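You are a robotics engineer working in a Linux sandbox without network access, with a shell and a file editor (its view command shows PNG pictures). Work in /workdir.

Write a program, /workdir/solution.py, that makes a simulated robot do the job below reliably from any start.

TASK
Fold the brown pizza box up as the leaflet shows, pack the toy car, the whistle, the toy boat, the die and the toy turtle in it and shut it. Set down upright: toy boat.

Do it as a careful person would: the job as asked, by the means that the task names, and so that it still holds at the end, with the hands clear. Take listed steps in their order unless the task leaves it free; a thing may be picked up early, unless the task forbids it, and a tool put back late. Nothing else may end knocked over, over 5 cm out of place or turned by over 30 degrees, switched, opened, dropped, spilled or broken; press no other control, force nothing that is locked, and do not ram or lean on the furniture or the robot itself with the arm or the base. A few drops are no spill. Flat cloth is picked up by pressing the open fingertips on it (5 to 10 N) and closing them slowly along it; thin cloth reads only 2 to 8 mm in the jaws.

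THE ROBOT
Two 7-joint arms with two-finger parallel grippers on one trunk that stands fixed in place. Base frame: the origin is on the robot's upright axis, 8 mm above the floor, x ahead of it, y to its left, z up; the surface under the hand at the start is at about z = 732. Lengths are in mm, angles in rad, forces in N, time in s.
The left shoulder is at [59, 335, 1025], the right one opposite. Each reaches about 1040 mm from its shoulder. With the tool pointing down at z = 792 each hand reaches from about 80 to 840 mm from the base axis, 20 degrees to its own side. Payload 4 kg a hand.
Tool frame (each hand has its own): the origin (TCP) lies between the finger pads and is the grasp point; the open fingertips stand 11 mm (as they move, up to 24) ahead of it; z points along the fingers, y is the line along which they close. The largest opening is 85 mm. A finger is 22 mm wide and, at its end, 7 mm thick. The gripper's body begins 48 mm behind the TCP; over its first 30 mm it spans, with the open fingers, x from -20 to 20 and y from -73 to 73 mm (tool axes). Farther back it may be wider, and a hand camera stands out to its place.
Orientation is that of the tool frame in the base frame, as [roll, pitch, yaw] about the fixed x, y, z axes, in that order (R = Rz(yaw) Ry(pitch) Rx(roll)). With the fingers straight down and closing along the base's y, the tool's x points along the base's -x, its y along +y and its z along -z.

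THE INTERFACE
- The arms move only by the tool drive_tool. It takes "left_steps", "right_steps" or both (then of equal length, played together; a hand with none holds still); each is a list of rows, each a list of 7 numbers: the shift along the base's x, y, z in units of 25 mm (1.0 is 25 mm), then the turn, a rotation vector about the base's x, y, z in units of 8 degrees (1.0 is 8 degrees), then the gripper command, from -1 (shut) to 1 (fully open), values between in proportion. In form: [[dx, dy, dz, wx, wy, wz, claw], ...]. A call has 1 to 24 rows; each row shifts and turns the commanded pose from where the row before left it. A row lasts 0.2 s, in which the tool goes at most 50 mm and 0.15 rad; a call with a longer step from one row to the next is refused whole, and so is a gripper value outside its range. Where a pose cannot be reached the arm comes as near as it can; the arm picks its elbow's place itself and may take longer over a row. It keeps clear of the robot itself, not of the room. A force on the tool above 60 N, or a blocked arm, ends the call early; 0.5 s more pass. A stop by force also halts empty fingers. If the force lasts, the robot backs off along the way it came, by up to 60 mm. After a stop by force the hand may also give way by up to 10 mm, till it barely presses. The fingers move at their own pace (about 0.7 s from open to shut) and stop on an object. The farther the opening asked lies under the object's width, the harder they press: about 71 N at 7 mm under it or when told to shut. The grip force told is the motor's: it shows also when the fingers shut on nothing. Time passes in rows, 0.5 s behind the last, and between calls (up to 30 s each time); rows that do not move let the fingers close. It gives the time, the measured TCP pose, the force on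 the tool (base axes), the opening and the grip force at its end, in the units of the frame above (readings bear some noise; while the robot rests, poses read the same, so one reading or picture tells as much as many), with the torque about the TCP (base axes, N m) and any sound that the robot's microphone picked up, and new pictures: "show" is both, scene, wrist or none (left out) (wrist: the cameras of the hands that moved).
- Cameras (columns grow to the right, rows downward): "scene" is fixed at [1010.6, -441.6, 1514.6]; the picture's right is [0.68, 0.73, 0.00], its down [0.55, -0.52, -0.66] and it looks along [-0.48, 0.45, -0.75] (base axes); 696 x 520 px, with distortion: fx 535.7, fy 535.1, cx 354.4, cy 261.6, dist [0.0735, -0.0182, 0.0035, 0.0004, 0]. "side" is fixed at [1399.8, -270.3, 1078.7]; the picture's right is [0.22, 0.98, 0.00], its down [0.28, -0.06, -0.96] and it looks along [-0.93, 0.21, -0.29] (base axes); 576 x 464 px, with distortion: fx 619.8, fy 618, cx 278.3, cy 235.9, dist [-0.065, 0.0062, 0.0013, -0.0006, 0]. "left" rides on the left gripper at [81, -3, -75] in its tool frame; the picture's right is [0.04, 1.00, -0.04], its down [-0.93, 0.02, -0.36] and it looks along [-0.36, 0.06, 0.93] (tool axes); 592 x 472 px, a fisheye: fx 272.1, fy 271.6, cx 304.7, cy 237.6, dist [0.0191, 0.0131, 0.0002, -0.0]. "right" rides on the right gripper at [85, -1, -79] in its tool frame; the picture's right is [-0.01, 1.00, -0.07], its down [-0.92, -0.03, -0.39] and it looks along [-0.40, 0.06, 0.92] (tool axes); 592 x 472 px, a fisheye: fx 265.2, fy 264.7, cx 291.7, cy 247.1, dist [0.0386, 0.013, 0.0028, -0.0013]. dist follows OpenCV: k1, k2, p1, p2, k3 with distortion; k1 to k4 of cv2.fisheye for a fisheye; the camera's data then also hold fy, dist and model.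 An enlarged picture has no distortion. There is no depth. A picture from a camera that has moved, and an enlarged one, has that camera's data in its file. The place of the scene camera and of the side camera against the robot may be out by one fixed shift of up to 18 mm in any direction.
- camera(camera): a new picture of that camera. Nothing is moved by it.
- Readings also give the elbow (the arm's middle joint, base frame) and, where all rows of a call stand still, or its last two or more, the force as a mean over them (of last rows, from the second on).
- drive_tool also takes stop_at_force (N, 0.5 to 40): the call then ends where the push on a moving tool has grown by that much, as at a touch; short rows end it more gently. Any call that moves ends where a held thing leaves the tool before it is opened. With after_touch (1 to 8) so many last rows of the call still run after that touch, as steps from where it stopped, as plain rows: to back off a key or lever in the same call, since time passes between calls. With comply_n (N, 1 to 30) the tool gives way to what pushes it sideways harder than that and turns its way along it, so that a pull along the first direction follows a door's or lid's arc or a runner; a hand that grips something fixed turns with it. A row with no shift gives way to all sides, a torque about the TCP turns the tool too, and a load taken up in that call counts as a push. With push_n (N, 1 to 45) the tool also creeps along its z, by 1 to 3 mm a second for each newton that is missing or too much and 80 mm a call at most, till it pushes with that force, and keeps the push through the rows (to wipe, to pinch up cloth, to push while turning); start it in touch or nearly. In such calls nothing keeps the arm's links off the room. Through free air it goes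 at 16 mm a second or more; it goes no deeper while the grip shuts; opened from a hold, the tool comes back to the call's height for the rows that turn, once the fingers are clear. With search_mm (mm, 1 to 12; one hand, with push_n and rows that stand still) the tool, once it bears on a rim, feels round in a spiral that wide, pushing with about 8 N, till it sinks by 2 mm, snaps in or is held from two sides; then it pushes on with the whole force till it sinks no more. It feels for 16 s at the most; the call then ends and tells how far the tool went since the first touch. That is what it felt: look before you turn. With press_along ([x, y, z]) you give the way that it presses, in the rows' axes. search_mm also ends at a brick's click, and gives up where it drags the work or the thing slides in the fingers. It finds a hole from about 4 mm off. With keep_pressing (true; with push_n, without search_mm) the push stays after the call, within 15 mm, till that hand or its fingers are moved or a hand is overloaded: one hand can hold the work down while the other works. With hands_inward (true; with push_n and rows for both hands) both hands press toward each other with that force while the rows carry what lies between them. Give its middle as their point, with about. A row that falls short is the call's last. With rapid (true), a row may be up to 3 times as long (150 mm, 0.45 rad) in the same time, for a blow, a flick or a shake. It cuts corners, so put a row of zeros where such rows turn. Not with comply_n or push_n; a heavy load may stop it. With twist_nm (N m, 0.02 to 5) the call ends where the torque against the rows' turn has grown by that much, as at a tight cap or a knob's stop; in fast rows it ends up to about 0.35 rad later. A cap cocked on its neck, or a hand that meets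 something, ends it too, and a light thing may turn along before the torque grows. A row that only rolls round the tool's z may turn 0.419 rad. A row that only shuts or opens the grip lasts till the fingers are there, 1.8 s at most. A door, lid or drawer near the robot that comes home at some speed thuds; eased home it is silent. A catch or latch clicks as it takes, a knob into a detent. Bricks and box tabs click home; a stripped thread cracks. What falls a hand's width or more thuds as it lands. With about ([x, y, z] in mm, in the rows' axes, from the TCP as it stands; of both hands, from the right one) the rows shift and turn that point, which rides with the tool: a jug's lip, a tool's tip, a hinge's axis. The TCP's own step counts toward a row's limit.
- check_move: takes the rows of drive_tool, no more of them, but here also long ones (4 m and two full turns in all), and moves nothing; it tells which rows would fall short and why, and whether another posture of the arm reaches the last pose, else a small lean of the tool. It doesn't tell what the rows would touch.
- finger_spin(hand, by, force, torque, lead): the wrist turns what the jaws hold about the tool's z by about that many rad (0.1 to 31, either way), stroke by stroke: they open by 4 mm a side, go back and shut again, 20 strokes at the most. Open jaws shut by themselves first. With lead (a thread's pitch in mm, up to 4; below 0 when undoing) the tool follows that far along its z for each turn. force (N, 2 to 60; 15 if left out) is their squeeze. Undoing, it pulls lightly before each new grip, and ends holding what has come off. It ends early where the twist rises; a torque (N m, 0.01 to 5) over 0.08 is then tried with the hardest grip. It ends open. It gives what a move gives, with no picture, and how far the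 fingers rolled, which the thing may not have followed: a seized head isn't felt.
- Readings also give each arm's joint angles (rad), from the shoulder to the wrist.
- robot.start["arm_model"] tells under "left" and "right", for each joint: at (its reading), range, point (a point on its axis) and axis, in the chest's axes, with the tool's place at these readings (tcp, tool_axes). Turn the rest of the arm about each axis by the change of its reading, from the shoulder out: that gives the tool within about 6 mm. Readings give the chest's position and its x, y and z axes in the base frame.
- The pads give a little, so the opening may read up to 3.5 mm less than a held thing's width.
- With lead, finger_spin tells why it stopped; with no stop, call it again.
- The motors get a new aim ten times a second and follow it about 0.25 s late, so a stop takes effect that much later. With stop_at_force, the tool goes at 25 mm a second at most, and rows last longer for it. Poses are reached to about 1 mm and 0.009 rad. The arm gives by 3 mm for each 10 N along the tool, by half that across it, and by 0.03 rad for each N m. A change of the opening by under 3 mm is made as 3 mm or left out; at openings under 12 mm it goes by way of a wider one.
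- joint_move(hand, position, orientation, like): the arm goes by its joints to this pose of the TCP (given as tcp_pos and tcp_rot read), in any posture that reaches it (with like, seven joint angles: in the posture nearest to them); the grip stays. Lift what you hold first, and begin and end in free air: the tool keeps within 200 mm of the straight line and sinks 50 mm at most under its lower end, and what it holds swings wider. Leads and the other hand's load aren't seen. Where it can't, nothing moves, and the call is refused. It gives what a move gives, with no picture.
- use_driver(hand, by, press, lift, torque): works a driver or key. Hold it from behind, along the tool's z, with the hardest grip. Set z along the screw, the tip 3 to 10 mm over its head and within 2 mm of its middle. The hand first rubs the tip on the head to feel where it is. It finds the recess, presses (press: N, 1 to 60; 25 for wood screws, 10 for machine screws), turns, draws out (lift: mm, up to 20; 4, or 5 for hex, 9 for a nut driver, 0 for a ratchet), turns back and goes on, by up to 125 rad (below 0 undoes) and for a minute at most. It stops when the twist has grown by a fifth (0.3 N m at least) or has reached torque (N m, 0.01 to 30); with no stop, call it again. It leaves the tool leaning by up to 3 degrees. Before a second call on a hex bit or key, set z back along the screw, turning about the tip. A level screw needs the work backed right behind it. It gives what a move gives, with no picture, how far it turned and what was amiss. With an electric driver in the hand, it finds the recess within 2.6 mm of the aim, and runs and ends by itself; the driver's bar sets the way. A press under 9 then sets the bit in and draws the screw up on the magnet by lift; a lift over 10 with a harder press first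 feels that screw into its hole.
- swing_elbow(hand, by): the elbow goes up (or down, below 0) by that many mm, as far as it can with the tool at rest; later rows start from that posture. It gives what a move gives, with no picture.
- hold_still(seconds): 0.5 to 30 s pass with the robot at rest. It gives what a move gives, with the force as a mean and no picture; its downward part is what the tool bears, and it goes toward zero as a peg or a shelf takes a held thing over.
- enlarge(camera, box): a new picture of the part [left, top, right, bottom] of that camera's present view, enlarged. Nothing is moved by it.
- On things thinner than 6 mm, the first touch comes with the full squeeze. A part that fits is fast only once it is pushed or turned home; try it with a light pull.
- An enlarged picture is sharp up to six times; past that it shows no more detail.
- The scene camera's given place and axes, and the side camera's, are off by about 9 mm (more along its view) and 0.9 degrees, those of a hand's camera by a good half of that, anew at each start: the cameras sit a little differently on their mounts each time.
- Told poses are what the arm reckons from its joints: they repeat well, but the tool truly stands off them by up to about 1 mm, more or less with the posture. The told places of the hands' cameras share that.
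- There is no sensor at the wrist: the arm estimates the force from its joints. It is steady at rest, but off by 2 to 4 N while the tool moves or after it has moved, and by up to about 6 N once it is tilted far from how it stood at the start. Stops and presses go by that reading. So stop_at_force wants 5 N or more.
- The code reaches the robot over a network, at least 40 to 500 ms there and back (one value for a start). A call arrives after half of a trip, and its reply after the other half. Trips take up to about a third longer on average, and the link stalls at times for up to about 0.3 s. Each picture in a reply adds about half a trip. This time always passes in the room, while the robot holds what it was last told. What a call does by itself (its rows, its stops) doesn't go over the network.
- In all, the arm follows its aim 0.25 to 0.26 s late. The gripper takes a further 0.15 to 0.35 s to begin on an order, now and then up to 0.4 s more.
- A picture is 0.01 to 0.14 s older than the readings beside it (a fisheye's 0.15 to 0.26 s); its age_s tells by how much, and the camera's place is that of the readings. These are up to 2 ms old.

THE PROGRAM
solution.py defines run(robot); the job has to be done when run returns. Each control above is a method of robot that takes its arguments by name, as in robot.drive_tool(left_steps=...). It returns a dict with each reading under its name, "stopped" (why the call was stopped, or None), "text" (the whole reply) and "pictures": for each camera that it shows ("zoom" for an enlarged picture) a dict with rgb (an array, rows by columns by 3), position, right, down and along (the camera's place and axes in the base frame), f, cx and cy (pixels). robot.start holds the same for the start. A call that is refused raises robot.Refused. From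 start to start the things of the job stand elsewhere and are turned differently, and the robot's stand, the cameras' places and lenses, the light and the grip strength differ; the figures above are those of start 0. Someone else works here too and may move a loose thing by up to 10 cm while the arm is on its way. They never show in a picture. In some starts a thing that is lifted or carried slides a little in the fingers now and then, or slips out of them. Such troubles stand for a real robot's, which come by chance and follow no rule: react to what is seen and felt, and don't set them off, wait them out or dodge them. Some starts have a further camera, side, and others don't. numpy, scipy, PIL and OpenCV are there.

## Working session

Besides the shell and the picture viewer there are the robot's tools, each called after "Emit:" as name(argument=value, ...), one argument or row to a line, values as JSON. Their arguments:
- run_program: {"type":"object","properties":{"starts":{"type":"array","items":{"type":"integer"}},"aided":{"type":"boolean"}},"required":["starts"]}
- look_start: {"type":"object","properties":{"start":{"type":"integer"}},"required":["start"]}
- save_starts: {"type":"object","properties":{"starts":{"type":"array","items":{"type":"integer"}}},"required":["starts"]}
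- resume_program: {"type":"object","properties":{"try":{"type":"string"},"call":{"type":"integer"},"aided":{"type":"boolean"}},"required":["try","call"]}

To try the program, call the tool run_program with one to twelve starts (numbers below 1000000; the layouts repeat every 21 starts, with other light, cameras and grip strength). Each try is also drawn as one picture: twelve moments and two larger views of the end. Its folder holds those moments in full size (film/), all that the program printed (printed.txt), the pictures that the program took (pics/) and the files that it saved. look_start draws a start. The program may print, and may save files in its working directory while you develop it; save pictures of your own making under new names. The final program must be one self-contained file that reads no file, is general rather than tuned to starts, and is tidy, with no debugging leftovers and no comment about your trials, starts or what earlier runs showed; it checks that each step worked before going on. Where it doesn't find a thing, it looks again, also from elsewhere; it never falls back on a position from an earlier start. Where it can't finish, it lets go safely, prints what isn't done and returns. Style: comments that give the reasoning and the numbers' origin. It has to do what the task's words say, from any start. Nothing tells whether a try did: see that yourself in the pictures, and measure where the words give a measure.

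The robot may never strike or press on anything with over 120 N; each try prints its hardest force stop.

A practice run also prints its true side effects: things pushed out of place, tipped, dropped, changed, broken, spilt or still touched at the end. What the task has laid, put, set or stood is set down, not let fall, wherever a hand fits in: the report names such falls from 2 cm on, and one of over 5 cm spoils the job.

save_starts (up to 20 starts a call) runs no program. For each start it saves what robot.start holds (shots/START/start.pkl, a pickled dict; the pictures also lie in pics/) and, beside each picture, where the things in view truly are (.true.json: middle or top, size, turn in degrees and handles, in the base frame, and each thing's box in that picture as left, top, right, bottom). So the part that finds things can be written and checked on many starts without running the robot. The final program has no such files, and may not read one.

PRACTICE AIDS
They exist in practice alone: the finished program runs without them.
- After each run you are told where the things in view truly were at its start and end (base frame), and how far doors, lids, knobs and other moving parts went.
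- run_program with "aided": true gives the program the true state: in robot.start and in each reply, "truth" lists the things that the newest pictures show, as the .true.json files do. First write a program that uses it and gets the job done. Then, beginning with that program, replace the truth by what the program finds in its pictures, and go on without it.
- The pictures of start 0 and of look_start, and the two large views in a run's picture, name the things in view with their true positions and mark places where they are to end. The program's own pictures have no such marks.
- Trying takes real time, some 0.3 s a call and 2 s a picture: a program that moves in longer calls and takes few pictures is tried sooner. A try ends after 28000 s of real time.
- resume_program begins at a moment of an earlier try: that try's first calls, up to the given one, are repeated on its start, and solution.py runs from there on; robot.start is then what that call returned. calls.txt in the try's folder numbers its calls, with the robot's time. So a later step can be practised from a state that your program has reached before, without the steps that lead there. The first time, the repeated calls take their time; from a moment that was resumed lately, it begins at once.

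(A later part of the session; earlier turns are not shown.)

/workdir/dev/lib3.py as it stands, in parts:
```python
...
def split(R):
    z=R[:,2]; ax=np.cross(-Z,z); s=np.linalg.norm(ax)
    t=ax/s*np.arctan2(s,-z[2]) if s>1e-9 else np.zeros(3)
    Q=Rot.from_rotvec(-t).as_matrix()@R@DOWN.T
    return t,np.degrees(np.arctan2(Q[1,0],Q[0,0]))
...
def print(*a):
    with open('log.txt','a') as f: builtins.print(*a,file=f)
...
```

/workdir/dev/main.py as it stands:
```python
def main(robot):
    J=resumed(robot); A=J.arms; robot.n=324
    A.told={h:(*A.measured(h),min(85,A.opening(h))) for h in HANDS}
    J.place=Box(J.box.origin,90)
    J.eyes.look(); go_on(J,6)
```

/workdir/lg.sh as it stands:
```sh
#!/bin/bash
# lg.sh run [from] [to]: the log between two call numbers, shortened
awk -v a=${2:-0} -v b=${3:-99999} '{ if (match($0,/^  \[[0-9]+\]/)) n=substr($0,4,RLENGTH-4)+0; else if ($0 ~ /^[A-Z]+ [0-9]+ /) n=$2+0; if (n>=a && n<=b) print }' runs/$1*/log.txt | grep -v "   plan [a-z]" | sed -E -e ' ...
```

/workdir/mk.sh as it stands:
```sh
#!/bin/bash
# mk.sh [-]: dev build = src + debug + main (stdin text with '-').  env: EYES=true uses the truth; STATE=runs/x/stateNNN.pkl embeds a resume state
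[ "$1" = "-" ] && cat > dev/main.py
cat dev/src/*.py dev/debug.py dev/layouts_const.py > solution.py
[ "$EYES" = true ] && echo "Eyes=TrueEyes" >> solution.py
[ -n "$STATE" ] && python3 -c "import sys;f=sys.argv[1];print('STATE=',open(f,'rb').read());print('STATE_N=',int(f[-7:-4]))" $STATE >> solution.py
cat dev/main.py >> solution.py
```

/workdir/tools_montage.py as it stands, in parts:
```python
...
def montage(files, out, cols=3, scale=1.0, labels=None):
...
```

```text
truly, at the start (base frame, mm): brown pizza box middle [493.0, -131.0, 734.0], turned -94.0 degrees; toy car middle [826.0, 65.0, 744.0], turned 2.0 degrees; brown pizza box inside top [495.0, -132.0, 735.0], turned -94.0 degrees; whistle middle [664.0, 77.0, 741.0], turned -170.0 degrees; toy boat middle [327.0, 68.0, 747.0], turned 131.0 degrees; die middle [749.0, -5.0, 744.0], turned 121.0 degrees; toy turtle middle [869.0, -64.0, 743.0], turned 143.0 degrees; box leaflet middle [678.0, 214.0, 865.0], turned -4.0 degrees; brown pizza box right side middle [486.0, -233.0, 734.0], turned to 0.0 degrees (shut 90.0, open 0.0); brown pizza box right back ear middle [587.0, -240.0, 734.0], turned to 0.0 degrees (shut 90.0, open 0.0); brown pizza box right front ear middle [382.0, -226.0, 734.0], turned to -0.0 degrees (shut 90.0, open 0.0); brown pizza box back wall middle [595.0, -139.0, 734.0], turned to -0.0 degrees (shut 90.0, open 0.0); brown pizza box front wall middle [391.0, -124.0, 734.0], turned to -0.0 degrees (shut 90.0, open 0.0); brown pizza box wall top middle [367.0, -123.0, 734.0], turned to 0.0 degrees (shut 90.0, open 0.0); folded orange t-shirt middle [493.0, 458.0, 763.0], turned 89.0 degrees; brown pizza box inner wall middle [344.0, -121.0, 734.0], turned to 0.0 degrees (shut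 90.0, open 0.0)
truly, at the end (base frame, mm): brown pizza box middle [585.0, -145.0, 734.0], turned 90.0 degrees; toy car middle [615.0, -116.0, 747.0], turned 0.0 degrees; brown pizza box inside top [583.0, -145.0, 735.0], turned 90.0 degrees; whistle middle [542.0, -101.0, 744.0], turned 158.0 degrees; toy boat middle [537.0, -185.0, 750.0], turned 179.0 degrees; die middle [567.0, -147.0, 747.0], turned -179.0 degrees; toy turtle middle [619.0, -185.0, 746.0], turned 72.0 degrees; brown pizza box left back ear middle [507.0, -203.0, 754.0], turned to 89.3 degrees (shut 90.0, open 0.0); brown pizza box left side middle [585.0, -227.0, 754.0], turned to 89.7 degrees (shut 90.0, open 0.0); brown pizza box left lid wing middle [580.0, -222.0, 756.0], turned to 90.3 degrees (shut 90.0, open 0.0); box leaflet middle [678.0, 214.0, 865.0], turned -4.0 degrees; folded orange t-shirt middle [493.0, 458.0, 763.0], turned 89.0 degrees; brown pizza box back wall middle [502.0, -145.0, 754.0], turned to 87.1 degrees (shut 90.0, open 0.0); folded orange t-shirt middle [482.0, 454.0, 742.0], turned 87.0 degrees; brown pizza box lid middle [578.0, -145.0, 772.0], turned to 95.0 degrees (shut 90.0, open 0.0); brown pizza box left front ear middle [663.0, -201.0, 754.0], turned to 89.5 degrees (shut 90.0, open 0.0)
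truly, parts that move: brown pizza box right side turns from 90 (shut) to 0 (open) degrees: 0 at the start, 0 to 143.6 on the way, 89.7 at the end; brown pizza box right back ear turns from 90 (shut) to 0 (open) degrees: 0 at the start, -21.6 to 158.8 on the way, 89.3 at the end; brown pizza box right front ear turns from 90 (shut) to 0 (open) degrees: -0 at the start, -21.6 to 155.1 on the way, 89.5 at the end; brown pizza box back wall turns from 90 (shut) to 0 (open) degrees: -0 at the start, -1.3 to 90.5 on the way, 87.1 at the end; brown pizza box front wall turns from 90 (shut) to 0 (open) degrees: -0 at the start, -0 to 90.8 on the way, 89.3 at the end; brown pizza box wall top turns from 90 (shut) to 0 (open) degrees: 0 at the start, 0 to 94.1 on the way, 84.4 at the end; brown pizza box inner wall turns from 90 (shut) to 0 (open) degrees: 0 at the start, 0 to 108.3 on the way, 94.5 at the end; brown pizza box right lid wing turns from 90 (shut) to 0 (open) degrees: 0 at the start, 0 to 149.2 on the way, 87.7 at the end

start 7369: the program ran to its end; ended at 1144 s after 564 calls; force stops 0; side effects: none; picture: runs/084_start7369/film.png
truly, at the start (base frame, mm): brown pizza box middle [574.0, -157.0, 737.0], turned -107.0 degrees; toy car middle [316.0, -126.0, 747.0], turned -36.0 degrees; brown pizza box inside top [576.0, -157.0, 738.0], turned -107.0 degrees; whistle middle [500.0, 39.0, 744.0], turned -100.0 degrees; toy boat middle [820.0, 5.0, 750.0], turned 75.0 degrees; die middle [717.0, 36.0, 747.0], turned -127.0 degrees; toy turtle middle [625.0, 6.0, 745.0], turned 122.0 degrees; brown pizza box right front ear middle [445.0, -224.0, 737.0], turned to -0.0 degrees (shut 90.0, open 0.0); brown pizza box right side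 middle [544.0, -255.0, 737.0], turned to 0.0 degrees (shut 90.0, open 0.0); brown pizza box front wall middle [476.0, -127.0, 737.0], turned to -0.0 degrees (shut 90.0, open 0.0); box leaflet middle [579.0, 181.0, 868.0], turned -4.0 degrees; brown pizza box wall top middle [453.0, -120.0, 737.0], turned to 0.0 degrees (shut 90.0, open 0.0); brown pizza box inner wall middle [431.0, -113.0, 737.0], turned to 0.0 degrees (shut 90.0, open 0.0); brown pizza box right back ear middle [641.0, -284.0, 737.0], turned to 0.0 degrees (shut 90.0, open 0.0); brown pizza box back wall middle [672.0, -187.0, 737.0], turned to -0.0 degrees (shut 90.0, open 0.0); brown pizza box left front ear middle [504.0, -29.0, 737.0], turned to -0.0 degrees (shut 90.0, open 0.0)
truly, at the end (base frame, mm): brown pizza box middle [576.0, -169.0, 737.0], turned 91.0 degrees; toy car middle [528.0, -132.0, 750.0], turned 2.0 degrees; brown pizza box inside top [574.0, -169.0, 738.0], turned 91.0 degrees; whistle middle [604.0, -128.0, 747.0], turned -179.0 degrees; toy boat middle [603.0, -200.0, 753.0], turned 8.0 degrees; die middle [568.0, -166.0, 750.0], turned -89.0 degrees; toy turtle middle [531.0, -210.0, 748.0], turned -180.0 degrees; box leaflet middle [579.0, 181.0, 868.0], turned -4.0 degrees; brown pizza box left back ear middle [499.0, -229.0, 757.0], turned to 89.3 degrees (shut 90.0, open 0.0); brown pizza box left lid wing middle [573.0, -247.0, 759.0], turned to 89.1 degrees (shut 90.0, open 0.0); brown pizza box left side middle [578.0, -251.0, 757.0], turned to 90.0 degrees (shut 90.0, open 0.0); folded orange t-shirt middle [463.0, 424.0, 766.0], turned 89.0 degrees; folded orange t-shirt middle [452.0, 420.0, 745.0], turned 87.0 degrees; brown pizza box back wall middle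 [493.0, -171.0, 757.0], turned to 87.0 degrees (shut 90.0, open 0.0); brown pizza box lid middle [569.0, -170.0, 775.0], turned to 95.0 degrees (shut 90.0, open 0.0); brown pizza box left front ear middle [656.0, -224.0, 757.0], turned to 89.5 degrees (shut 90.0, open 0.0)
truly, parts that move: brown pizza box right front ear turns from 90 (shut) to 0 (open) degrees: -0 at the start, -20 to 152.2 on the way, 89.5 at the end; brown pizza box right side turns from 90 (shut) to 0 (open) degrees: 0 at the start, 0 to 143 on the way, 89.6 at the end; brown pizza box front wall turns from 90 (shut) to 0 (open) degrees: -0 at the start, -0 to 90.8 on the way, 89.3 at the end; brown pizza box wall top turns from 90 (shut) to 0 (open) degrees: 0 at the start, 0 to 94.5 on the way, 84.2 at the end; brown pizza box inner wall turns from 90 (shut) to 0 (open) degrees: 0 at the start, 0 to 108.9 on the way, 94.7 at the end; brown pizza box right back ear turns from 90 (shut) to 0 (open) degrees: 0 at the start, -19.9 to 158 on the way, 89.3 at the end; brown pizza box back wall turns from 90 (shut) to 0 (open) degrees: -0 at the start, -1.4 to 90.5 on the way, 87 at the end; brown pizza box left front ear turns from 90 (shut) to 0 (open) degrees: -0 at the start, -19.7 to 151.8 on the way, 89.5 at the end

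start 7370: the program ran to its end; ended at 1785 s after 1262 calls; force stops 0; side effects: order turtle on the floor; order turtle was dropped, not set down; picture: runs/084_start7370/film.png
truly, at the start (base frame, mm): brown pizza box middle [644.0, -97.0, 733.0], turned 112.0 degrees; toy car middle [439.0, 25.0, 742.0], turned 47.0 degrees; brown pizza box inside top [642.0, -98.0, 734.0], turned 112.0 degrees; whistle middle [336.0, -20.0, 740.0], turned -28.0 degrees; toy boat middle [567.0, 58.0, 744.0], turned -3.0 degrees; die middle [711.0, 93.0, 744.0], turned 120.0 degrees; toy turtle middle [874.0, 83.0, 741.0], turned 54.0 degrees; brown pizza box lid middle [459.0, -171.0, 733.0], turned to 0.0 degrees (shut 90.0, open 0.0); brown pizza box back wall middle [549.0, -135.0, 733.0], turned to -0.0 degrees (shut 90.0, open 0.0); brown pizza box left lid wing middle [491.0, -258.0, 733.0], turned to 0.0 degrees (shut 90.0, open 0.0); brown pizza box left back ear middle [588.0, -229.0, 733.0], turned to 0.0 degrees (shut 90.0, open 0.0); box leaflet middle [588.0, 221.0, 864.0], turned 4.0 degrees; brown pizza box right lid wing middle [422.0, -87.0, 733.0], turned to 0.0 degrees (shut 90.0, open 0.0); brown pizza box lid flap middle [373.0, -206.0, 733.0], turned to 0.0 degrees (shut 90.0, open 0.0); brown pizza box right back ear middle [512.0, -40.0, 733.0], turned to 0.0 degrees (shut 90.0, open 0.0); brown pizza box left side middle [682.0, -192.0, 733.0], turned to 0.0 degrees (shut 90.0, open 0.0)
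truly, at the end (base frame, mm): brown pizza box middle [583.0, -123.0, 733.0], turned 90.0 degrees; toy car middle [534.0, -83.0, 745.0], turned 0.0 degrees; brown pizza box inside top [581.0, -123.0, 734.0], turned 90.0 degrees; whistle middle [611.0, -81.0, 743.0], turned 180.0 degrees; toy boat middle [540.0, -163.0, 747.0], turned 3.0 degrees; die middle [579.0, -117.0, 747.0], turned 90.0 degrees; toy turtle middle [620.0, 626.0, 1.0], turned -109.0 degrees; brown pizza box left lid wing middle [414.0, -200.0, 816.0], turned to 91.6 degrees (shut 90.0, open 0.0); box leaflet middle [588.0, 221.0, 864.0], turned 4.0 degrees; brown pizza box lid flap middle [347.0, -123.0, 863.0], turned to 63.2 degrees (shut 90.0, open 0.0); brown pizza box left back ear middle [505.0, -182.0, 754.0], turned to 89.6 degrees (shut 90.0, open 0.0); folded orange t-shirt middle [419.0, 443.0, 762.0], turned 96.0 degrees; brown pizza box left side middle [583.0, -205.0, 753.0], turned to 88.5 degrees (shut 90.0, open 0.0); brown pizza box right lid wing middle [413.0, -47.0, 816.0], turned to 92.2 degrees (shut 90.0, open 0.0); brown pizza box lid middle [407.0, -123.0, 802.0], turned to -1.1 degrees (shut 90.0, open 0.0); folded orange t-shirt middle [410.0, 438.0, 741.0], turned 93.0 degrees
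truly, parts that move: brown pizza box lid turns from 90 (shut) to 0 (open) degrees: 0 at the start, -1.1 to 7 on the way, -1.1 at the end; brown pizza box back wall turns from 90 (shut) to 0 (open) degrees: -0 at the start, -1.7 to 41.8 on the way, 36.9 at the end; brown pizza box left lid wing turns from 90 (shut) to 0 (open) degrees: 0 at the start, 0 to 156.2 on the way, 91.6 at the end; brown pizza box left back ear turns from 90 (shut) to 0 (open) degrees: 0 at the start, -22.4 to 157.1 on the way, 89.6 at the end; brown pizza box right lid wing turns from 90 (shut) to 0 (open) degrees: 0 at the start, -0.1 to 157.3 on the way, 92.2 at the end; brown pizza box lid flap turns from 90 (shut) to 0 (open) degrees: 0 at the start, -1.3 to 124.6 on the way, 63.2 at the end; brown pizza box right back ear turns from 90 (shut) to 0 (open) degrees: 0 at the start, -9.7 to 158.4 on the way, 90.3 at the end; brown pizza box left side turns from 90 (shut) to 0 (open) degrees: 0 at the start, 0 to 143.9 on the way, 88.5 at the end
Stopped, as the toy turtle is not to be seen. Not done: getting every toy into the box; shutting the lid
```

```bash
cd /workdir; awk '$1>=160{printf "%s:%s:%s ",$1,$2,substr($4,1,2)}' runs/084_start7363/calls.txt; echo; ls runs/084_start7363/pics | grep png | tail -32 | tr '\n' ' '; echo; awk '$1>=420 && $1<=500{printf "%s:%s:%s ",$1,$2,substr($4,1,2)}' runs/084_start7370/calls.txt; cat show.sh tools_montage.py | head -40
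```

```text
160:251.1:ca 161:251.4:ca 162:255.0:dr 163:256.1:dr 164:257.8:dr 165:259.3:dr 166:261.2:dr 167:266.3:dr 168:267.5:ho 169:267.6:en 170:267.9:ca 171:268.3:ca 172:275.3:dr 173:277.1:dr 174:281.6:dr 175:282.7:dr 176:285.8:dr 177:286.9:dr 178:287.9:dr 179:289.6:dr 180:291.0:dr 181:292.7:dr 182:296.1:dr 183:298.4:dr 184:299.6:ho 185:299.9:en 186:300.1:ca 187:300.4:ca 188:305.2:ho 189:305.4:en 190:305.7:ca 191:305.9:ca 192:309.5:dr 193:310.6:ho 194:310.8:en 195:311.1:ca 196:311.4:ca 197:319.7:dr 198:321.3:dr 199:322.5:ho 200:322.7:en 201:323.0:ca 202:323.3:ca 203:325.6:dr 204:327.3:dr 205:328.4:dr 206:330.0:dr 207:330.9:dr 208:337.0:dr 209:339.0:dr 210:340.1:ho 211:340.3:en 212:340.7:ca 213:341.0:ca 214:343.7:dr 215:344.6:dr 216:345.8:ho 217:346.0:en 218:346.3:ca 219:346.6:ca 220:349.4:dr 221:350.4:dr 222:351.6:ho 223:351.8:en 224:352.1:ca 225:352.4:ca 226:355.5:dr 227:356.4:dr 228:357.6:ho 229:357.7:en 230:358.0:ca 231:358.3:ca 232:361.2:dr 233:362.1:dr 234:363.3:ho 235:363.5:en 236:363.8:ca 237:364.0:ca 238:367.0:dr 239:367.9:dr 
187_left.png 188_right.png 197_zoom.png 198_left.png 199_right.png 215_zoom.png 216_left.png 217_right.png 219_zoom.png 220_left.png 221_right.png 225_zoom.png 226_left.png 227_right.png 231_zoom.png 232_left.png 233_right.png 243_zoom.png 244_left.png 245_right.png 250_zoom.png 251_left.png 252_right.png 256_zoom.png 257_left.png 258_right.png 262_zoom.png 263_left.png 264_right.png 269_zoom.png 270_left.png 271_right.png 
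420:785.6:en 421:786.0:ca 422:786.4:ca 423:790.0:dr 424:791.3:dr 425:792.7:dr 426:794.3:dr 427:795.5:ho 428:795.8:en 429:796.2:ca 430:796.6:ca 431:800.1:ho 432:800.4:en 433:800.8:ca 434:801.2:ca 435:802.8:ho 436:803.1:en 437:803.5:ca 438:803.9:ca 439:805.3:ho 440:805.6:en 441:806.0:ca 442:806.4:ca 443:813.1:dr 444:816.2:dr 445:821.1:dr 446:822.3:ho 447:822.6:en 448:823.0:ca 449:823.4:ca 450:827.4:dr 451:829.1:dr 452:830.7:dr 453:833.4:dr 454:834.7:ho 455:834.9:en 456:835.4:ca 457:835.8:ca 458:837.7:dr 459:839.1:dr 460:840.6:dr 461:842.4:dr 462:843.6:ho 463:843.9:en 464:844.3:ca 465:844.7:ca 466:846.5:ho 467:846.8:en 468:847.2:ca 469:847.6:ca 470:849.3:ho 471:849.5:en 472:850.0:ca 473:850.4:ca 474:851.9:dr 475:857.0:dr 476:858.3:ho 477:858.5:en 478:858.9:ca 479:859.3:ca 480:863.5:dr 481:864.7:dr 482:866.3:dr 483:867.3:dr 484:871.5:dr 485:872.8:ho 486:873.0:en 487:873.4:ca 488:873.8:ca 489:875.6:ho 490:875.9:en 491:876.3:ca 492:876.7:ca 493:878.1:dr 494:881.7:dr 495:882.9:ho 496:883.2:en 497:883.6:ca 498:884.0:ca 499:885.5:dr 500:887.8:dr #!/bin/bash
# show.sh [cols] [scale] [pattern]: print the last run and tile its pictures
rm -f v/m1.png; d=$(ls -d runs/* | sort -V | tail -1); echo $d; cut -c1-220 $(find $d -name log.txt); tail -1 $d/calls.txt
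python3 tools_montage.py v/m1.png ${1:-3} ${2:-0.7} $(ls $d/pics/*${3:-zoom}.png) 2>/dev/null
import sys, cv2, numpy as np
def montage(files, out, cols=3, scale=1.0, labels=None):
    ims=[cv2.imread(f) if isinstance(f,str) else f for f in files]
    ims=[cv2.resize(i,None,fx=scale,fy=scale,interpolation=cv2.INTER_AREA if scale<1 else cv2.INTER_CUBIC) for i in ims]
    h=max(i.shape[0] for i in ims); w=max(i.shape[1] for i in ims)
    rows=(len(ims)+cols-1)//cols
    M=np.zeros((rows*h,cols*w,3),np.uint8)
    for k,i in enumerate(ims):
        r,c=divmod(k,cols)
        M[r*h:r*h+i.shape[0],c*w:c*w+i.shape[1]]=i
        t=labels[k] if labels else (files[k][-28:] if isinstance(files[k],str) else str(k))
        cv2.putText(M,t,(c*w+3,r*h+14),0,0.45,(0,0,0),3); cv2.putText(M,t,(c*w+3,r*h+14),0,0.45,(0,255,255),1)
    cv2.imwrite(out,M)
if __name__=='__main__':
    montage(sys.argv[4:],sys.argv[1],int(sys.argv[2]),float(sys.argv[3]))
```

View /workdir/runs/084_start7363/film.png

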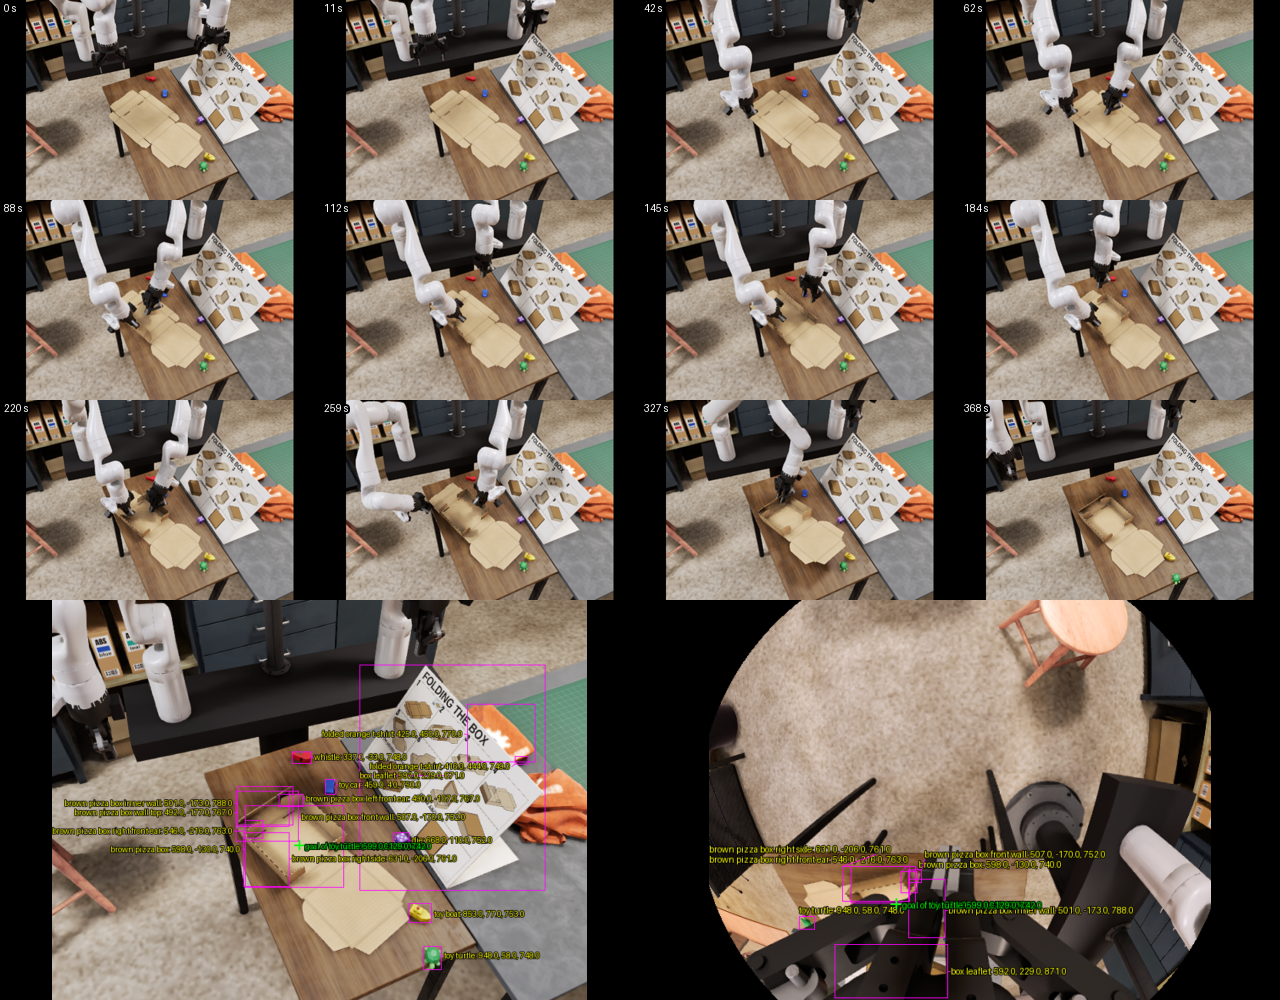

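```bash
cd /workdir; echo "" | ./mk.sh -; awk '$1>=500 && $1<=560{printf "%s:%s:%s ",$1,$2,substr($4,1,2)}' runs/084_start7370/calls.txt; echo
```

```text
500:887.8:dr 501:889.1:ho 502:889.4:en 503:889.8:ca 504:890.2:ca 505:891.6:dr 506:894.2:dr 507:895.4:ho 508:895.7:en 509:896.1:ca 510:896.5:ca 511:898.1:dr 512:901.0:dr 513:902.0:dr 514:905.0:dr 515:906.2:ho 516:906.5:en 517:906.9:ca 518:907.3:ca 519:909.2:dr 520:910.9:dr 521:914.1:dr 522:915.9:dr 523:917.4:dr 524:919.0:dr 525:920.2:ho 526:920.5:en 527:920.9:ca 528:921.3:ca 529:924.8:ho 530:925.1:en 531:925.5:ca 532:925.9:ca 533:927.5:dr 534:929.7:dr 535:931.0:ho 536:931.2:en 537:931.6:ca 538:932.0:ca 539:933.6:dr 540:935.2:dr 541:936.5:ho 542:936.8:en 543:937.2:ca 544:937.6:ca 545:939.2:dr 546:941.7:dr 547:943.0:ho 548:943.2:en 549:943.6:ca 550:944.0:ca 551:945.8:dr 552:948.5:dr 553:949.8:ho 554:950.1:en 555:950.5:ca 556:950.9:ca 557:952.7:ho 558:953.0:en 559:953.4:ca 560:953.8:ca 
```

Emit:
run_program(
  starts=[7363,7370],
  aided=true,
)

```text
start 7363: the program ran to its end; ended at 999 s after 567 calls; force stops 0; side effects: none; picture: runs/085_start7363/film.png
truly, at the start (base frame, mm): brown pizza box middle [568.0, -135.0, 740.0], turned -62.0 degrees; toy car middle [459.0, 4.0, 750.0], turned -21.0 degrees; brown pizza box inside top [569.0, -134.0, 742.0], turned -62.0 degrees; whistle middle [337.0, -33.0, 748.0], turned -134.0 degrees; toy boat middle [854.0, 75.0, 753.0], turned 43.0 degrees; die middle [668.0, 110.0, 752.0], turned -169.0 degrees; toy turtle middle [886.0, 31.0, 748.0], turned -19.0 degrees; box leaflet middle [592.0, 229.0, 871.0], turned 7.0 degrees; brown pizza box right front ear middle [524.0, -274.0, 740.0], turned to -0.0 degrees (shut 90.0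, open 0.0); brown pizza box wall top middle [456.0, -194.0, 740.0], turned to 0.0 degrees (shut 90.0, open 0.0); brown pizza box front wall middle [478.0, -183.0, 740.0], turned to -0.0 degrees (shut 90.0, open 0.0); brown pizza box inner wall middle [436.0, -205.0, 740.0], turned to 0.0 degrees (shut 90.0, open 0.0); brown pizza box right side middle [616.0, -225.0, 740.0], turned to 0.0 degrees (shut 90.0, open 0.0); brown pizza box left front ear middle [428.0, -94.0, 740.0], turned to -0.0 degrees (shut 90.0, open 0.0); brown pizza box left side middle [519.0, -45.0, 740.0], turned to 0.0 degrees (shut 90.0, open 0.0); brown pizza box left back ear middle [609.0, 3.0, 740.0], turned to 0.0 degrees (shut 90.0, open 0.0)
truly, at the end (base frame, mm): brown pizza box middle [582.0, -145.0, 740.0], turned 90.0 degrees; toy car middle [543.0, -106.0, 753.0], turned -2.0 degrees; brown pizza box inside top [581.0, -145.0, 742.0], turned 90.0 degrees; whistle middle [532.0, -181.0, 751.0], turned -96.0 degrees; toy boat middle [607.0, -92.0, 756.0], turned -21.0 degrees; die middle [575.0, -139.0, 755.0], turned 179.0 degrees; toy turtle middle [616.0, -172.0, 751.0], turned 1.0 degrees; box leaflet middle [592.0, 229.0, 871.0], turned 7.0 degrees; brown pizza box left back ear middle [504.0, -202.0, 761.0], turned to 89.3 degrees (shut 90.0, open 0.0); brown pizza box left side middle [582.0, -226.0, 761.0], turned to 89.9 degrees (shut 90.0, open 0.0); brown pizza box left lid wing middle [577.0, -220.0, 763.0], turned to 95.7 degrees (shut 90.0, open 0.0); folded orange t-shirt middle [425.0, 450.0, 770.0], turned 98.0 degrees; folded orange t-shirt middle [416.0, 444.0, 749.0], turned 95.0 degrees; brown pizza box back wall middle [500.0, -144.0, 761.0], turned to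 87.0 degrees (shut 90.0, open 0.0); brown pizza box lid middle [575.0, -145.0, 779.0], turned to 94.6 degrees (shut 90.0, open 0.0); brown pizza box left front ear middle [661.0, -201.0, 761.0], turned to 89.5 degrees (shut 90.0, open 0.0)
truly, parts that move: brown pizza box right front ear turns from 90 (shut) to 0 (open) degrees: -0 at the start, -27.2 to 150 on the way, 89.5 at the end; brown pizza box wall top turns from 90 (shut) to 0 (open) degrees: 0 at the start, 0 to 96.8 on the way, 88.4 at the end; brown pizza box front wall turns from 90 (shut) to 0 (open) degrees: -0 at the start, -0 to 90.8 on the way, 89.3 at the end; brown pizza box inner wall turns from 90 (shut) to 0 (open) degrees: 0 at the start, 0 to 100 on the way, 90.6 at the end; brown pizza box right side turns from 90 (shut) to 0 (open) degrees: 0 at the start, 0 to 145.7 on the way, 89.7 at the end; brown pizza box left front ear turns from 90 (shut) to 0 (open) degrees: -0 at the start, -17.2 to 152.5 on the way, 89.5 at the end; brown pizza box left side turns from 90 (shut) to 0 (open) degrees: 0 at the start, 0 to 142 on the way, 89.9 at the end; brown pizza box left back ear turns from 90 (shut) to 0 (open) degrees: 0 at the start, -17.1 to 158.8 on the way, 89.3 at the end

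start 7370: the program ran to its end; ended at 1035 s after 564 calls; force stops 0; side effects: none; picture: runs/085_start7370/film.png
truly, at the start (base frame, mm): brown pizza box middle [644.0, -97.0, 733.0], turned 112.0 degrees; toy car middle [439.0, 25.0, 742.0], turned 47.0 degrees; brown pizza box inside top [642.0, -98.0, 734.0], turned 112.0 degrees; whistle middle [336.0, -20.0, 740.0], turned -28.0 degrees; toy boat middle [567.0, 58.0, 744.0], turned -3.0 degrees; die middle [711.0, 93.0, 744.0], turned 120.0 degrees; toy turtle middle [874.0, 83.0, 741.0], turned 54.0 degrees; brown pizza box lid middle [459.0, -171.0, 733.0], turned to 0.0 degrees (shut 90.0, open 0.0); brown pizza box back wall middle [549.0, -135.0, 733.0], turned to -0.0 degrees (shut 90.0, open 0.0); brown pizza box left lid wing middle [491.0, -258.0, 733.0], turned to 0.0 degrees (shut 90.0, open 0.0); brown pizza box left back ear middle [588.0, -229.0, 733.0], turned to 0.0 degrees (shut 90.0, open 0.0); box leaflet middle [588.0, 221.0, 864.0], turned 4.0 degrees; brown pizza box right lid wing middle [422.0, -87.0, 733.0], turned to 0.0 degrees (shut 90.0, open 0.0); brown pizza box lid flap middle [373.0, -206.0, 733.0], turned to 0.0 degrees (shut 90.0, open 0.0); brown pizza box right back ear middle [512.0, -40.0, 733.0], turned to 0.0 degrees (shut 90.0, open 0.0); brown pizza box left side middle [682.0, -192.0, 733.0], turned to 0.0 degrees (shut 90.0, open 0.0)
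truly, at the end (base frame, mm): brown pizza box middle [587.0, -122.0, 733.0], turned 90.0 degrees; toy car middle [544.0, -81.0, 745.0], turned 0.0 degrees; brown pizza box inside top [585.0, -122.0, 734.0], turned 90.0 degrees; whistle middle [615.0, -82.0, 743.0], turned 0.0 degrees; toy boat middle [542.0, -162.0, 747.0], turned 1.0 degrees; die middle [578.0, -117.0, 747.0], turned 90.0 degrees; toy turtle middle [623.0, -149.0, 744.0], turned 22.0 degrees; box leaflet middle [588.0, 221.0, 864.0], turned 4.0 degrees; brown pizza box left back ear middle [508.0, -181.0, 753.0], turned to 89.3 degrees (shut 90.0, open 0.0); folded orange t-shirt middle [419.0, 443.0, 762.0], turned 96.0 degrees; brown pizza box left lid wing middle [582.0, -199.0, 756.0], turned to 91.3 degrees (shut 90.0, open 0.0); brown pizza box left side middle [587.0, -204.0, 753.0], turned to 89.4 degrees (shut 90.0, open 0.0); folded orange t-shirt middle [410.0, 438.0, 741.0], turned 93.0 degrees; brown pizza box back wall middle [504.0, -122.0, 753.0], turned to 87.0 degrees (shut 90.0, open 0.0); brown pizza box lid middle [580.0, -122.0, 772.0], turned to 94.4 degrees (shut 90.0, open 0.0); brown pizza box left front ear middle [665.0, -178.0, 753.0], turned to 89.5 degrees (shut 90.0, open 0.0)
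truly, parts that move: brown pizza box lid turns from 90 (shut) to 0 (open) degrees: 0 at the start, -0.8 to 94.4 on the way, 94.4 at the end; brown pizza box back wall turns from 90 (shut) to 0 (open) degrees: -0 at the start, -1.7 to 90.2 on the way, 87 at the end; brown pizza box left lid wing turns from 90 (shut) to 0 (open) degrees: 0 at the start, 0 to 156.6 on the way, 91.3 at the end; brown pizza box left back ear turns from 90 (shut) to 0 (open) degrees: 0 at the start, -21.2 to 156.9 on the way, 89.3 at the end; brown pizza box right lid wing turns from 90 (shut) to 0 (open) degrees: 0 at the start, 0 to 154.4 on the way, 90.3 at the end; brown pizza box lid flap turns from 90 (shut) to 0 (open) degrees: 0 at the start, -1.1 to 124.6 on the way, 85.1 at the end; brown pizza box right back ear turns from 90 (shut) to 0 (open) degrees: 0 at the start, -11.1 to 157.2 on the way, 89.3 at the end; brown pizza box left side turns from 90 (shut) to 0 (open) degrees: 0 at the start, 0 to 143.5 on the way, 89.4 at the end
```

```bash
cd /workdir; W=210 ./lg.sh 085_start7363 155 200 | head -50; echo; grep -E "RETRY" runs/085*/log.txt | cut -c1-190; grep -n "grasp rtle" runs/085_start7370/log.txt; grep -A16 "grasp rtle" runs/085_start7370/log.txt | sed -E -e 's/ (s|fe|be)[+-]=(8[89]|9[01])//g' -e 's/ +/ /g' -e 's/\[ /[/g' -e 's/oF \[[^]]*\] //; s/ box\[.*//' | cut -c1-170 | head -44
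```

```text
LOOK 155 254s cpu0 [570.5 -136.5 738.6] -63.5 ag[64.] err[-0.5 0.5] -0.5 
 [156] hold_side<roll_front l [-80.7 29.5 13.1] err [0.7 -0.5 -0.9] F [0.3 -0.7 2.6] g 36.4 box[571, -137, 740] -63 t0 s+=87 fe+=82 s-=79 fe-=83
 [157] pinch<hold_side l [-80.8 29.7 13.3] err [0.6 -0.3 -0.7] F [0.1 -0.5 2.4] g 2.9 box[571, -137, 740] -63 t0 s+=87 fe+=82 fe-=83
LOOK 161 259s cpu2 [570.2 -136.4 738.6] -63.7 ag[62.] err[-0.8 0.6] -0.7/90 
 [162] roll_front<fold_front r [113.9 -154.3 69.7] err [-1.1 0.7 -0.3] F [1.3 1.5 -0.2] g 0.0 box[571, -137, 740] -63 t0 fe+=82 fe-=83
 [163] roll_front<fold_front r [104.8 -153.9 12. ] err [-0.2 1.1 -0. ] F [1.6 0.7 -1.4] g 0.0 box[571, -137, 740] -63 t0 fe+=82 fe-=83
 [164] roll_front<fold_front l [-80.6 33.8 49.2] err [0.6 -0.4 -1. ] F [-0.5 -1.7 -0.6] g 2.9 box[572, -136, 773] -64 t9 ba=2 fe+=82 s-=85 fe-=83
 [165] roll_front<fold_front r [65.1 -154.3 12.1] err [-0.9 0.7 0.1] F [1.5 1.3 1.4] g 0.0 box[572, -136, 773] -64 t9 ba=2 fe+=82 s-=85 fe-=83
 [166] roll_front<fold_front l [-80.4 29. 14.5] err [0.9 -1. 0.5] F [-1.7 -0.5 3.2] g 3.6 box[569, -138, 746] -64 t3 fr=17 ri=7 in=5 ba=1 fe+=82 fe-=84
 [167] roll_front<fold_front r [43. -93.9 73.2] err [-1. 0.1 -0.3] F [2.9 -1.3 -1.4] g 0.0 box[571, -137, 741] -63 t0 fr=86 ri=5 in=4 s+=84
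LOOK 171 276s cpu2 [570.5 -136.1 738.6] -63.4 ag[59.] err[-0.5 0.9] -0.4 fr=92/86 
 [173] roll_front<fold_front r [43.5 -70.7 39.9] err [-0.2 0.9 0.8] F [0.2 2.7 2.3] g 44.5 box[572, -137, 740] -63 t0 fr=90 ri=89 in=8
 [174] roll_front<fold_front r [44.9 -71.8 14.8] err [1.2 6.8 6.8] F [-0.8 6.5 11.2] g 21.6 box[571, -138, 740] -63 t0 fr=89 ri=97 in=60
 [175] roll_front<fold_front r [44.9 -72.2 14.8] err [1.2 6.4 6.8] F [-0.7 5.9 11.3] g 21.2 box[571, -138, 740] -63 t0 fr=89 ri=97 in=61
 ! heard: click, click
 [176] roll_front<fold_front r [45.3 -76. 13.2] err [1.5 2.6 5.2] F [2.7 2.9 7. ] g 9.6 box[572, -136, 740] -63 t0 fr=90 ri=80 in=100
 [177] pinch<roll_front r [45.2 -76.2 13.2] err [1.5 2.5 5.2] F [2. 0.9 9.4] g 9.6 box[572, -136, 740] -63 t0 fr=90 ri=80 in=100
 [178] draw_back<roll_front r [44. -77.9 7.8] err [0.3 0.7 -0.2] F [1.3 -0.2 1. ] g 30.4 box[570, -137, 741] -64 t0 fr=89 ri=80 in=98
 [179] draw_back<roll_front r [52.4 -78.2 77.3] err [0.1 0.4 -0.2] F [-0.5 1.6 -4.1] g 30.4 box[569, -137, 741] -64 t0 fr=89 ri=80 in=98
 [180] roll_front<fold_front r [43.4 -78.6 51.1] err [-0.3 -0. -0.9] F [1.1 1.7 0.8] g 0.0 box[569, -137, 741] -64 t0 fr=89 ri=80 in=98
 [181] roll_front<fold_front r [43.7 -75.9 43.9] err [-0. 2.7 20.9] F [-1.1 -9.7 39.2] g 0.0 box[569, -137, 740] -64 t0 fr=91 ri=92 in=87
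 [183] roll_front<fold_front r [43.2 -78.6 95.1] err [-0.6 0. 0.1] F [1.1 1.1 -0.9] g 0.0 box[570, -137, 740] -63 t0 fr=89 ri=94 in=85
 [184] draw_back<let_go l [-80.4 29.3 13.5] err [0.6 -0.7 -0.5] F [0.7 -0.7 1. ] g 14.8 box[570, -137, 740] -63 t0 fr=89 ri=94 in=85
 [185] draw_back<let_go l [-80.6 29.4 83.5] err [0.4 -0.6 -0.5] F [0.2 -0.1 -0.2] g 14.8 box[570, -137, 740] -63 t0 fr=89 ri=94 in=85
LOOK 189 341s cpu2 [570.2 -136.5 738.6] -63.7 ag[63.] err[0.2 0.5] -0.7 fr=92/89 
 [190] hover<park l [-396.8 5.5 319.1] err [1.3 -1.4 -0.9] F [-0.4 -1.2 -0.1] g 0.0 box[570, -137, 740] -63 t0 fr=89 ri=94 in=85
TOYS 194 348s cpu3 car[459. 6.] 336 err[0. 2.] -3 t0 stle[337. -30.] 228 err[0. 3.] 2 t0 boat[855. 73.] 44 err[1. -2.] 1 t0 die[669. 111.] 104 err[1. 1.] 3 t0 rtle[885. 31.] 340 err[-1. -0.] -1 t0 s0.87 
 [195] turn_round<fold_flap r [-40.9 -77.4 81.6] err [-0.9 0.6 -0.4] F [2.2 -0.3 -1.7] g 36.0 box[570, -137, 740] -63 t0 fr=89 ri=94 in=85
LOOK 199 358s cpu0 [570. -136.4 738.6] -63.7 ag[59.] err[0. 0.6] -0.7 
 [200] turn_round<fold_flap r [-39.6 -77.7 21.2] err [0.1 0.2 -0.8] F [-0. 0.6 -0.9] g 36.0 box[570, -137, 740] -63 t0 fr=89 ri=94 in=85

runs/085_start7363/log.txt:RETRY pack_toy ('toy car',) the right hand was stopped: stopped in row 4 (right hand): the held thing left the tool; the commanded pose is now the measured one pac
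runs/085_start7363/log.txt:RETRY pack_toy ('toy boat',) it did not come out right 
350:   plan grasp rtle right 65 score 20 cpu 0
 plan grasp rtle right 65 score 20 cpu 0
 [480] take_toy<pack_toy r [194.2 -276.7 73. ] err [0.1 -3.5 0.1] F [-1. -0.8 -1.2] g 55.3
 plan take_toy<pack_toy right score 12 rank 7 rows 18 swing 0 cpu 0.5
TOYS 484 864s cpu1 rtle[874. 81.] 52 err[-0. -2.] -2 t0 s0.87 
 [485] take_toy<pack_toy r [205.5 -297.8 13.6] err [1.2 -2.2 0.7] F [-2.3 -0.2 -2.7] g 55.3
 [486] pinch<take_toy r [205.6 -298.2 11.4] err [1.3 -2.7 -0. ] F [-1.3 -0.8 -2.4] g 28.8
 [487] take_toy<pack_toy r [195.4 -276. 72.8] err [1.3 -2.7 -0.1] F [-1.8 -0.1 -1.2] g 28.8
 [488] carry<pack_toy r [-28.8 -44.2 77.3] err [1.3 -2.9 0.4] F [0.3 -0.4 -1. ] g 28.8
 plan carry<pack_toy right score 10 rank 0 rows 11 swing 0 cpu 0.1
LOOK 492 877s cpu1 [584.5 -121.4 730.8] 90.0 ag[58.] err[0.5 0.6] -0.0 ba=39/41 
 [493] pack_toy<pack r [-28.4 -44.6 27.3] err [1.4 -3.3 0.5] F [-0.9 1.1 0.3] g 28.8
 [494] pack_toy<pack r [-28.4 -44.3 15.3] err [1.4 -3. 0.4] F [-1.9 2. -0.3] g 28.8
 [495] pack_toy<pack r [-28.3 -43.7 15.8] err [1.5 -2.4 1. ] F [-1.9 2.1 -0.1] g 37.6
 [496] pack_toy<pack r [-28.2 -43.9 76.9] err [1.6 -2.6 0.1] F [-1.5 0.9 -2.3] g 37.6
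LOOK 500 886s cpu1 [584.4 -121.4 730.8] 89.9 ag[59.] err[0.4 0.6] -0.1 ba=38/41 
TOYS 504 889s cpu1 rtle[619. -149.] 20 err[-1. -1.] -1 t0 s0.88 
 packed toy turtle [49.4 67.9]
```

```bash
cd /workdir; python3 - <<'E'
import glob,re
from tools_montage import montage
d='runs/084_start7370'
calls=[l.split() for l in open(d+'/calls.txt') if l[0].isdigit()]
en=[int(c[0]) for c in calls if c[3]=='enlarge']
z=sorted(glob.glob(d+'/pics/*_zoom.png'),key=lambda f:int(f.split('/')[-1].split('_')[0]))
print(len(en),len(z))
m=dict(zip(en,z)); pick=[477,486,490,496,516,526]
montage([m[k] for k in pick],'v/m1.png',3,0.62,[str(k) for k in pick])
E
ls runs/084_start7370/film
```

```text
182 182
00_0s.png
01_51s.png
02_96s.png
03_168s.png
04_270s.png
05_412s.png
06_641s.png
07_835s.png
08_1034s.png
09_1278s.png
10_1493s.png
11_1785s.png
```

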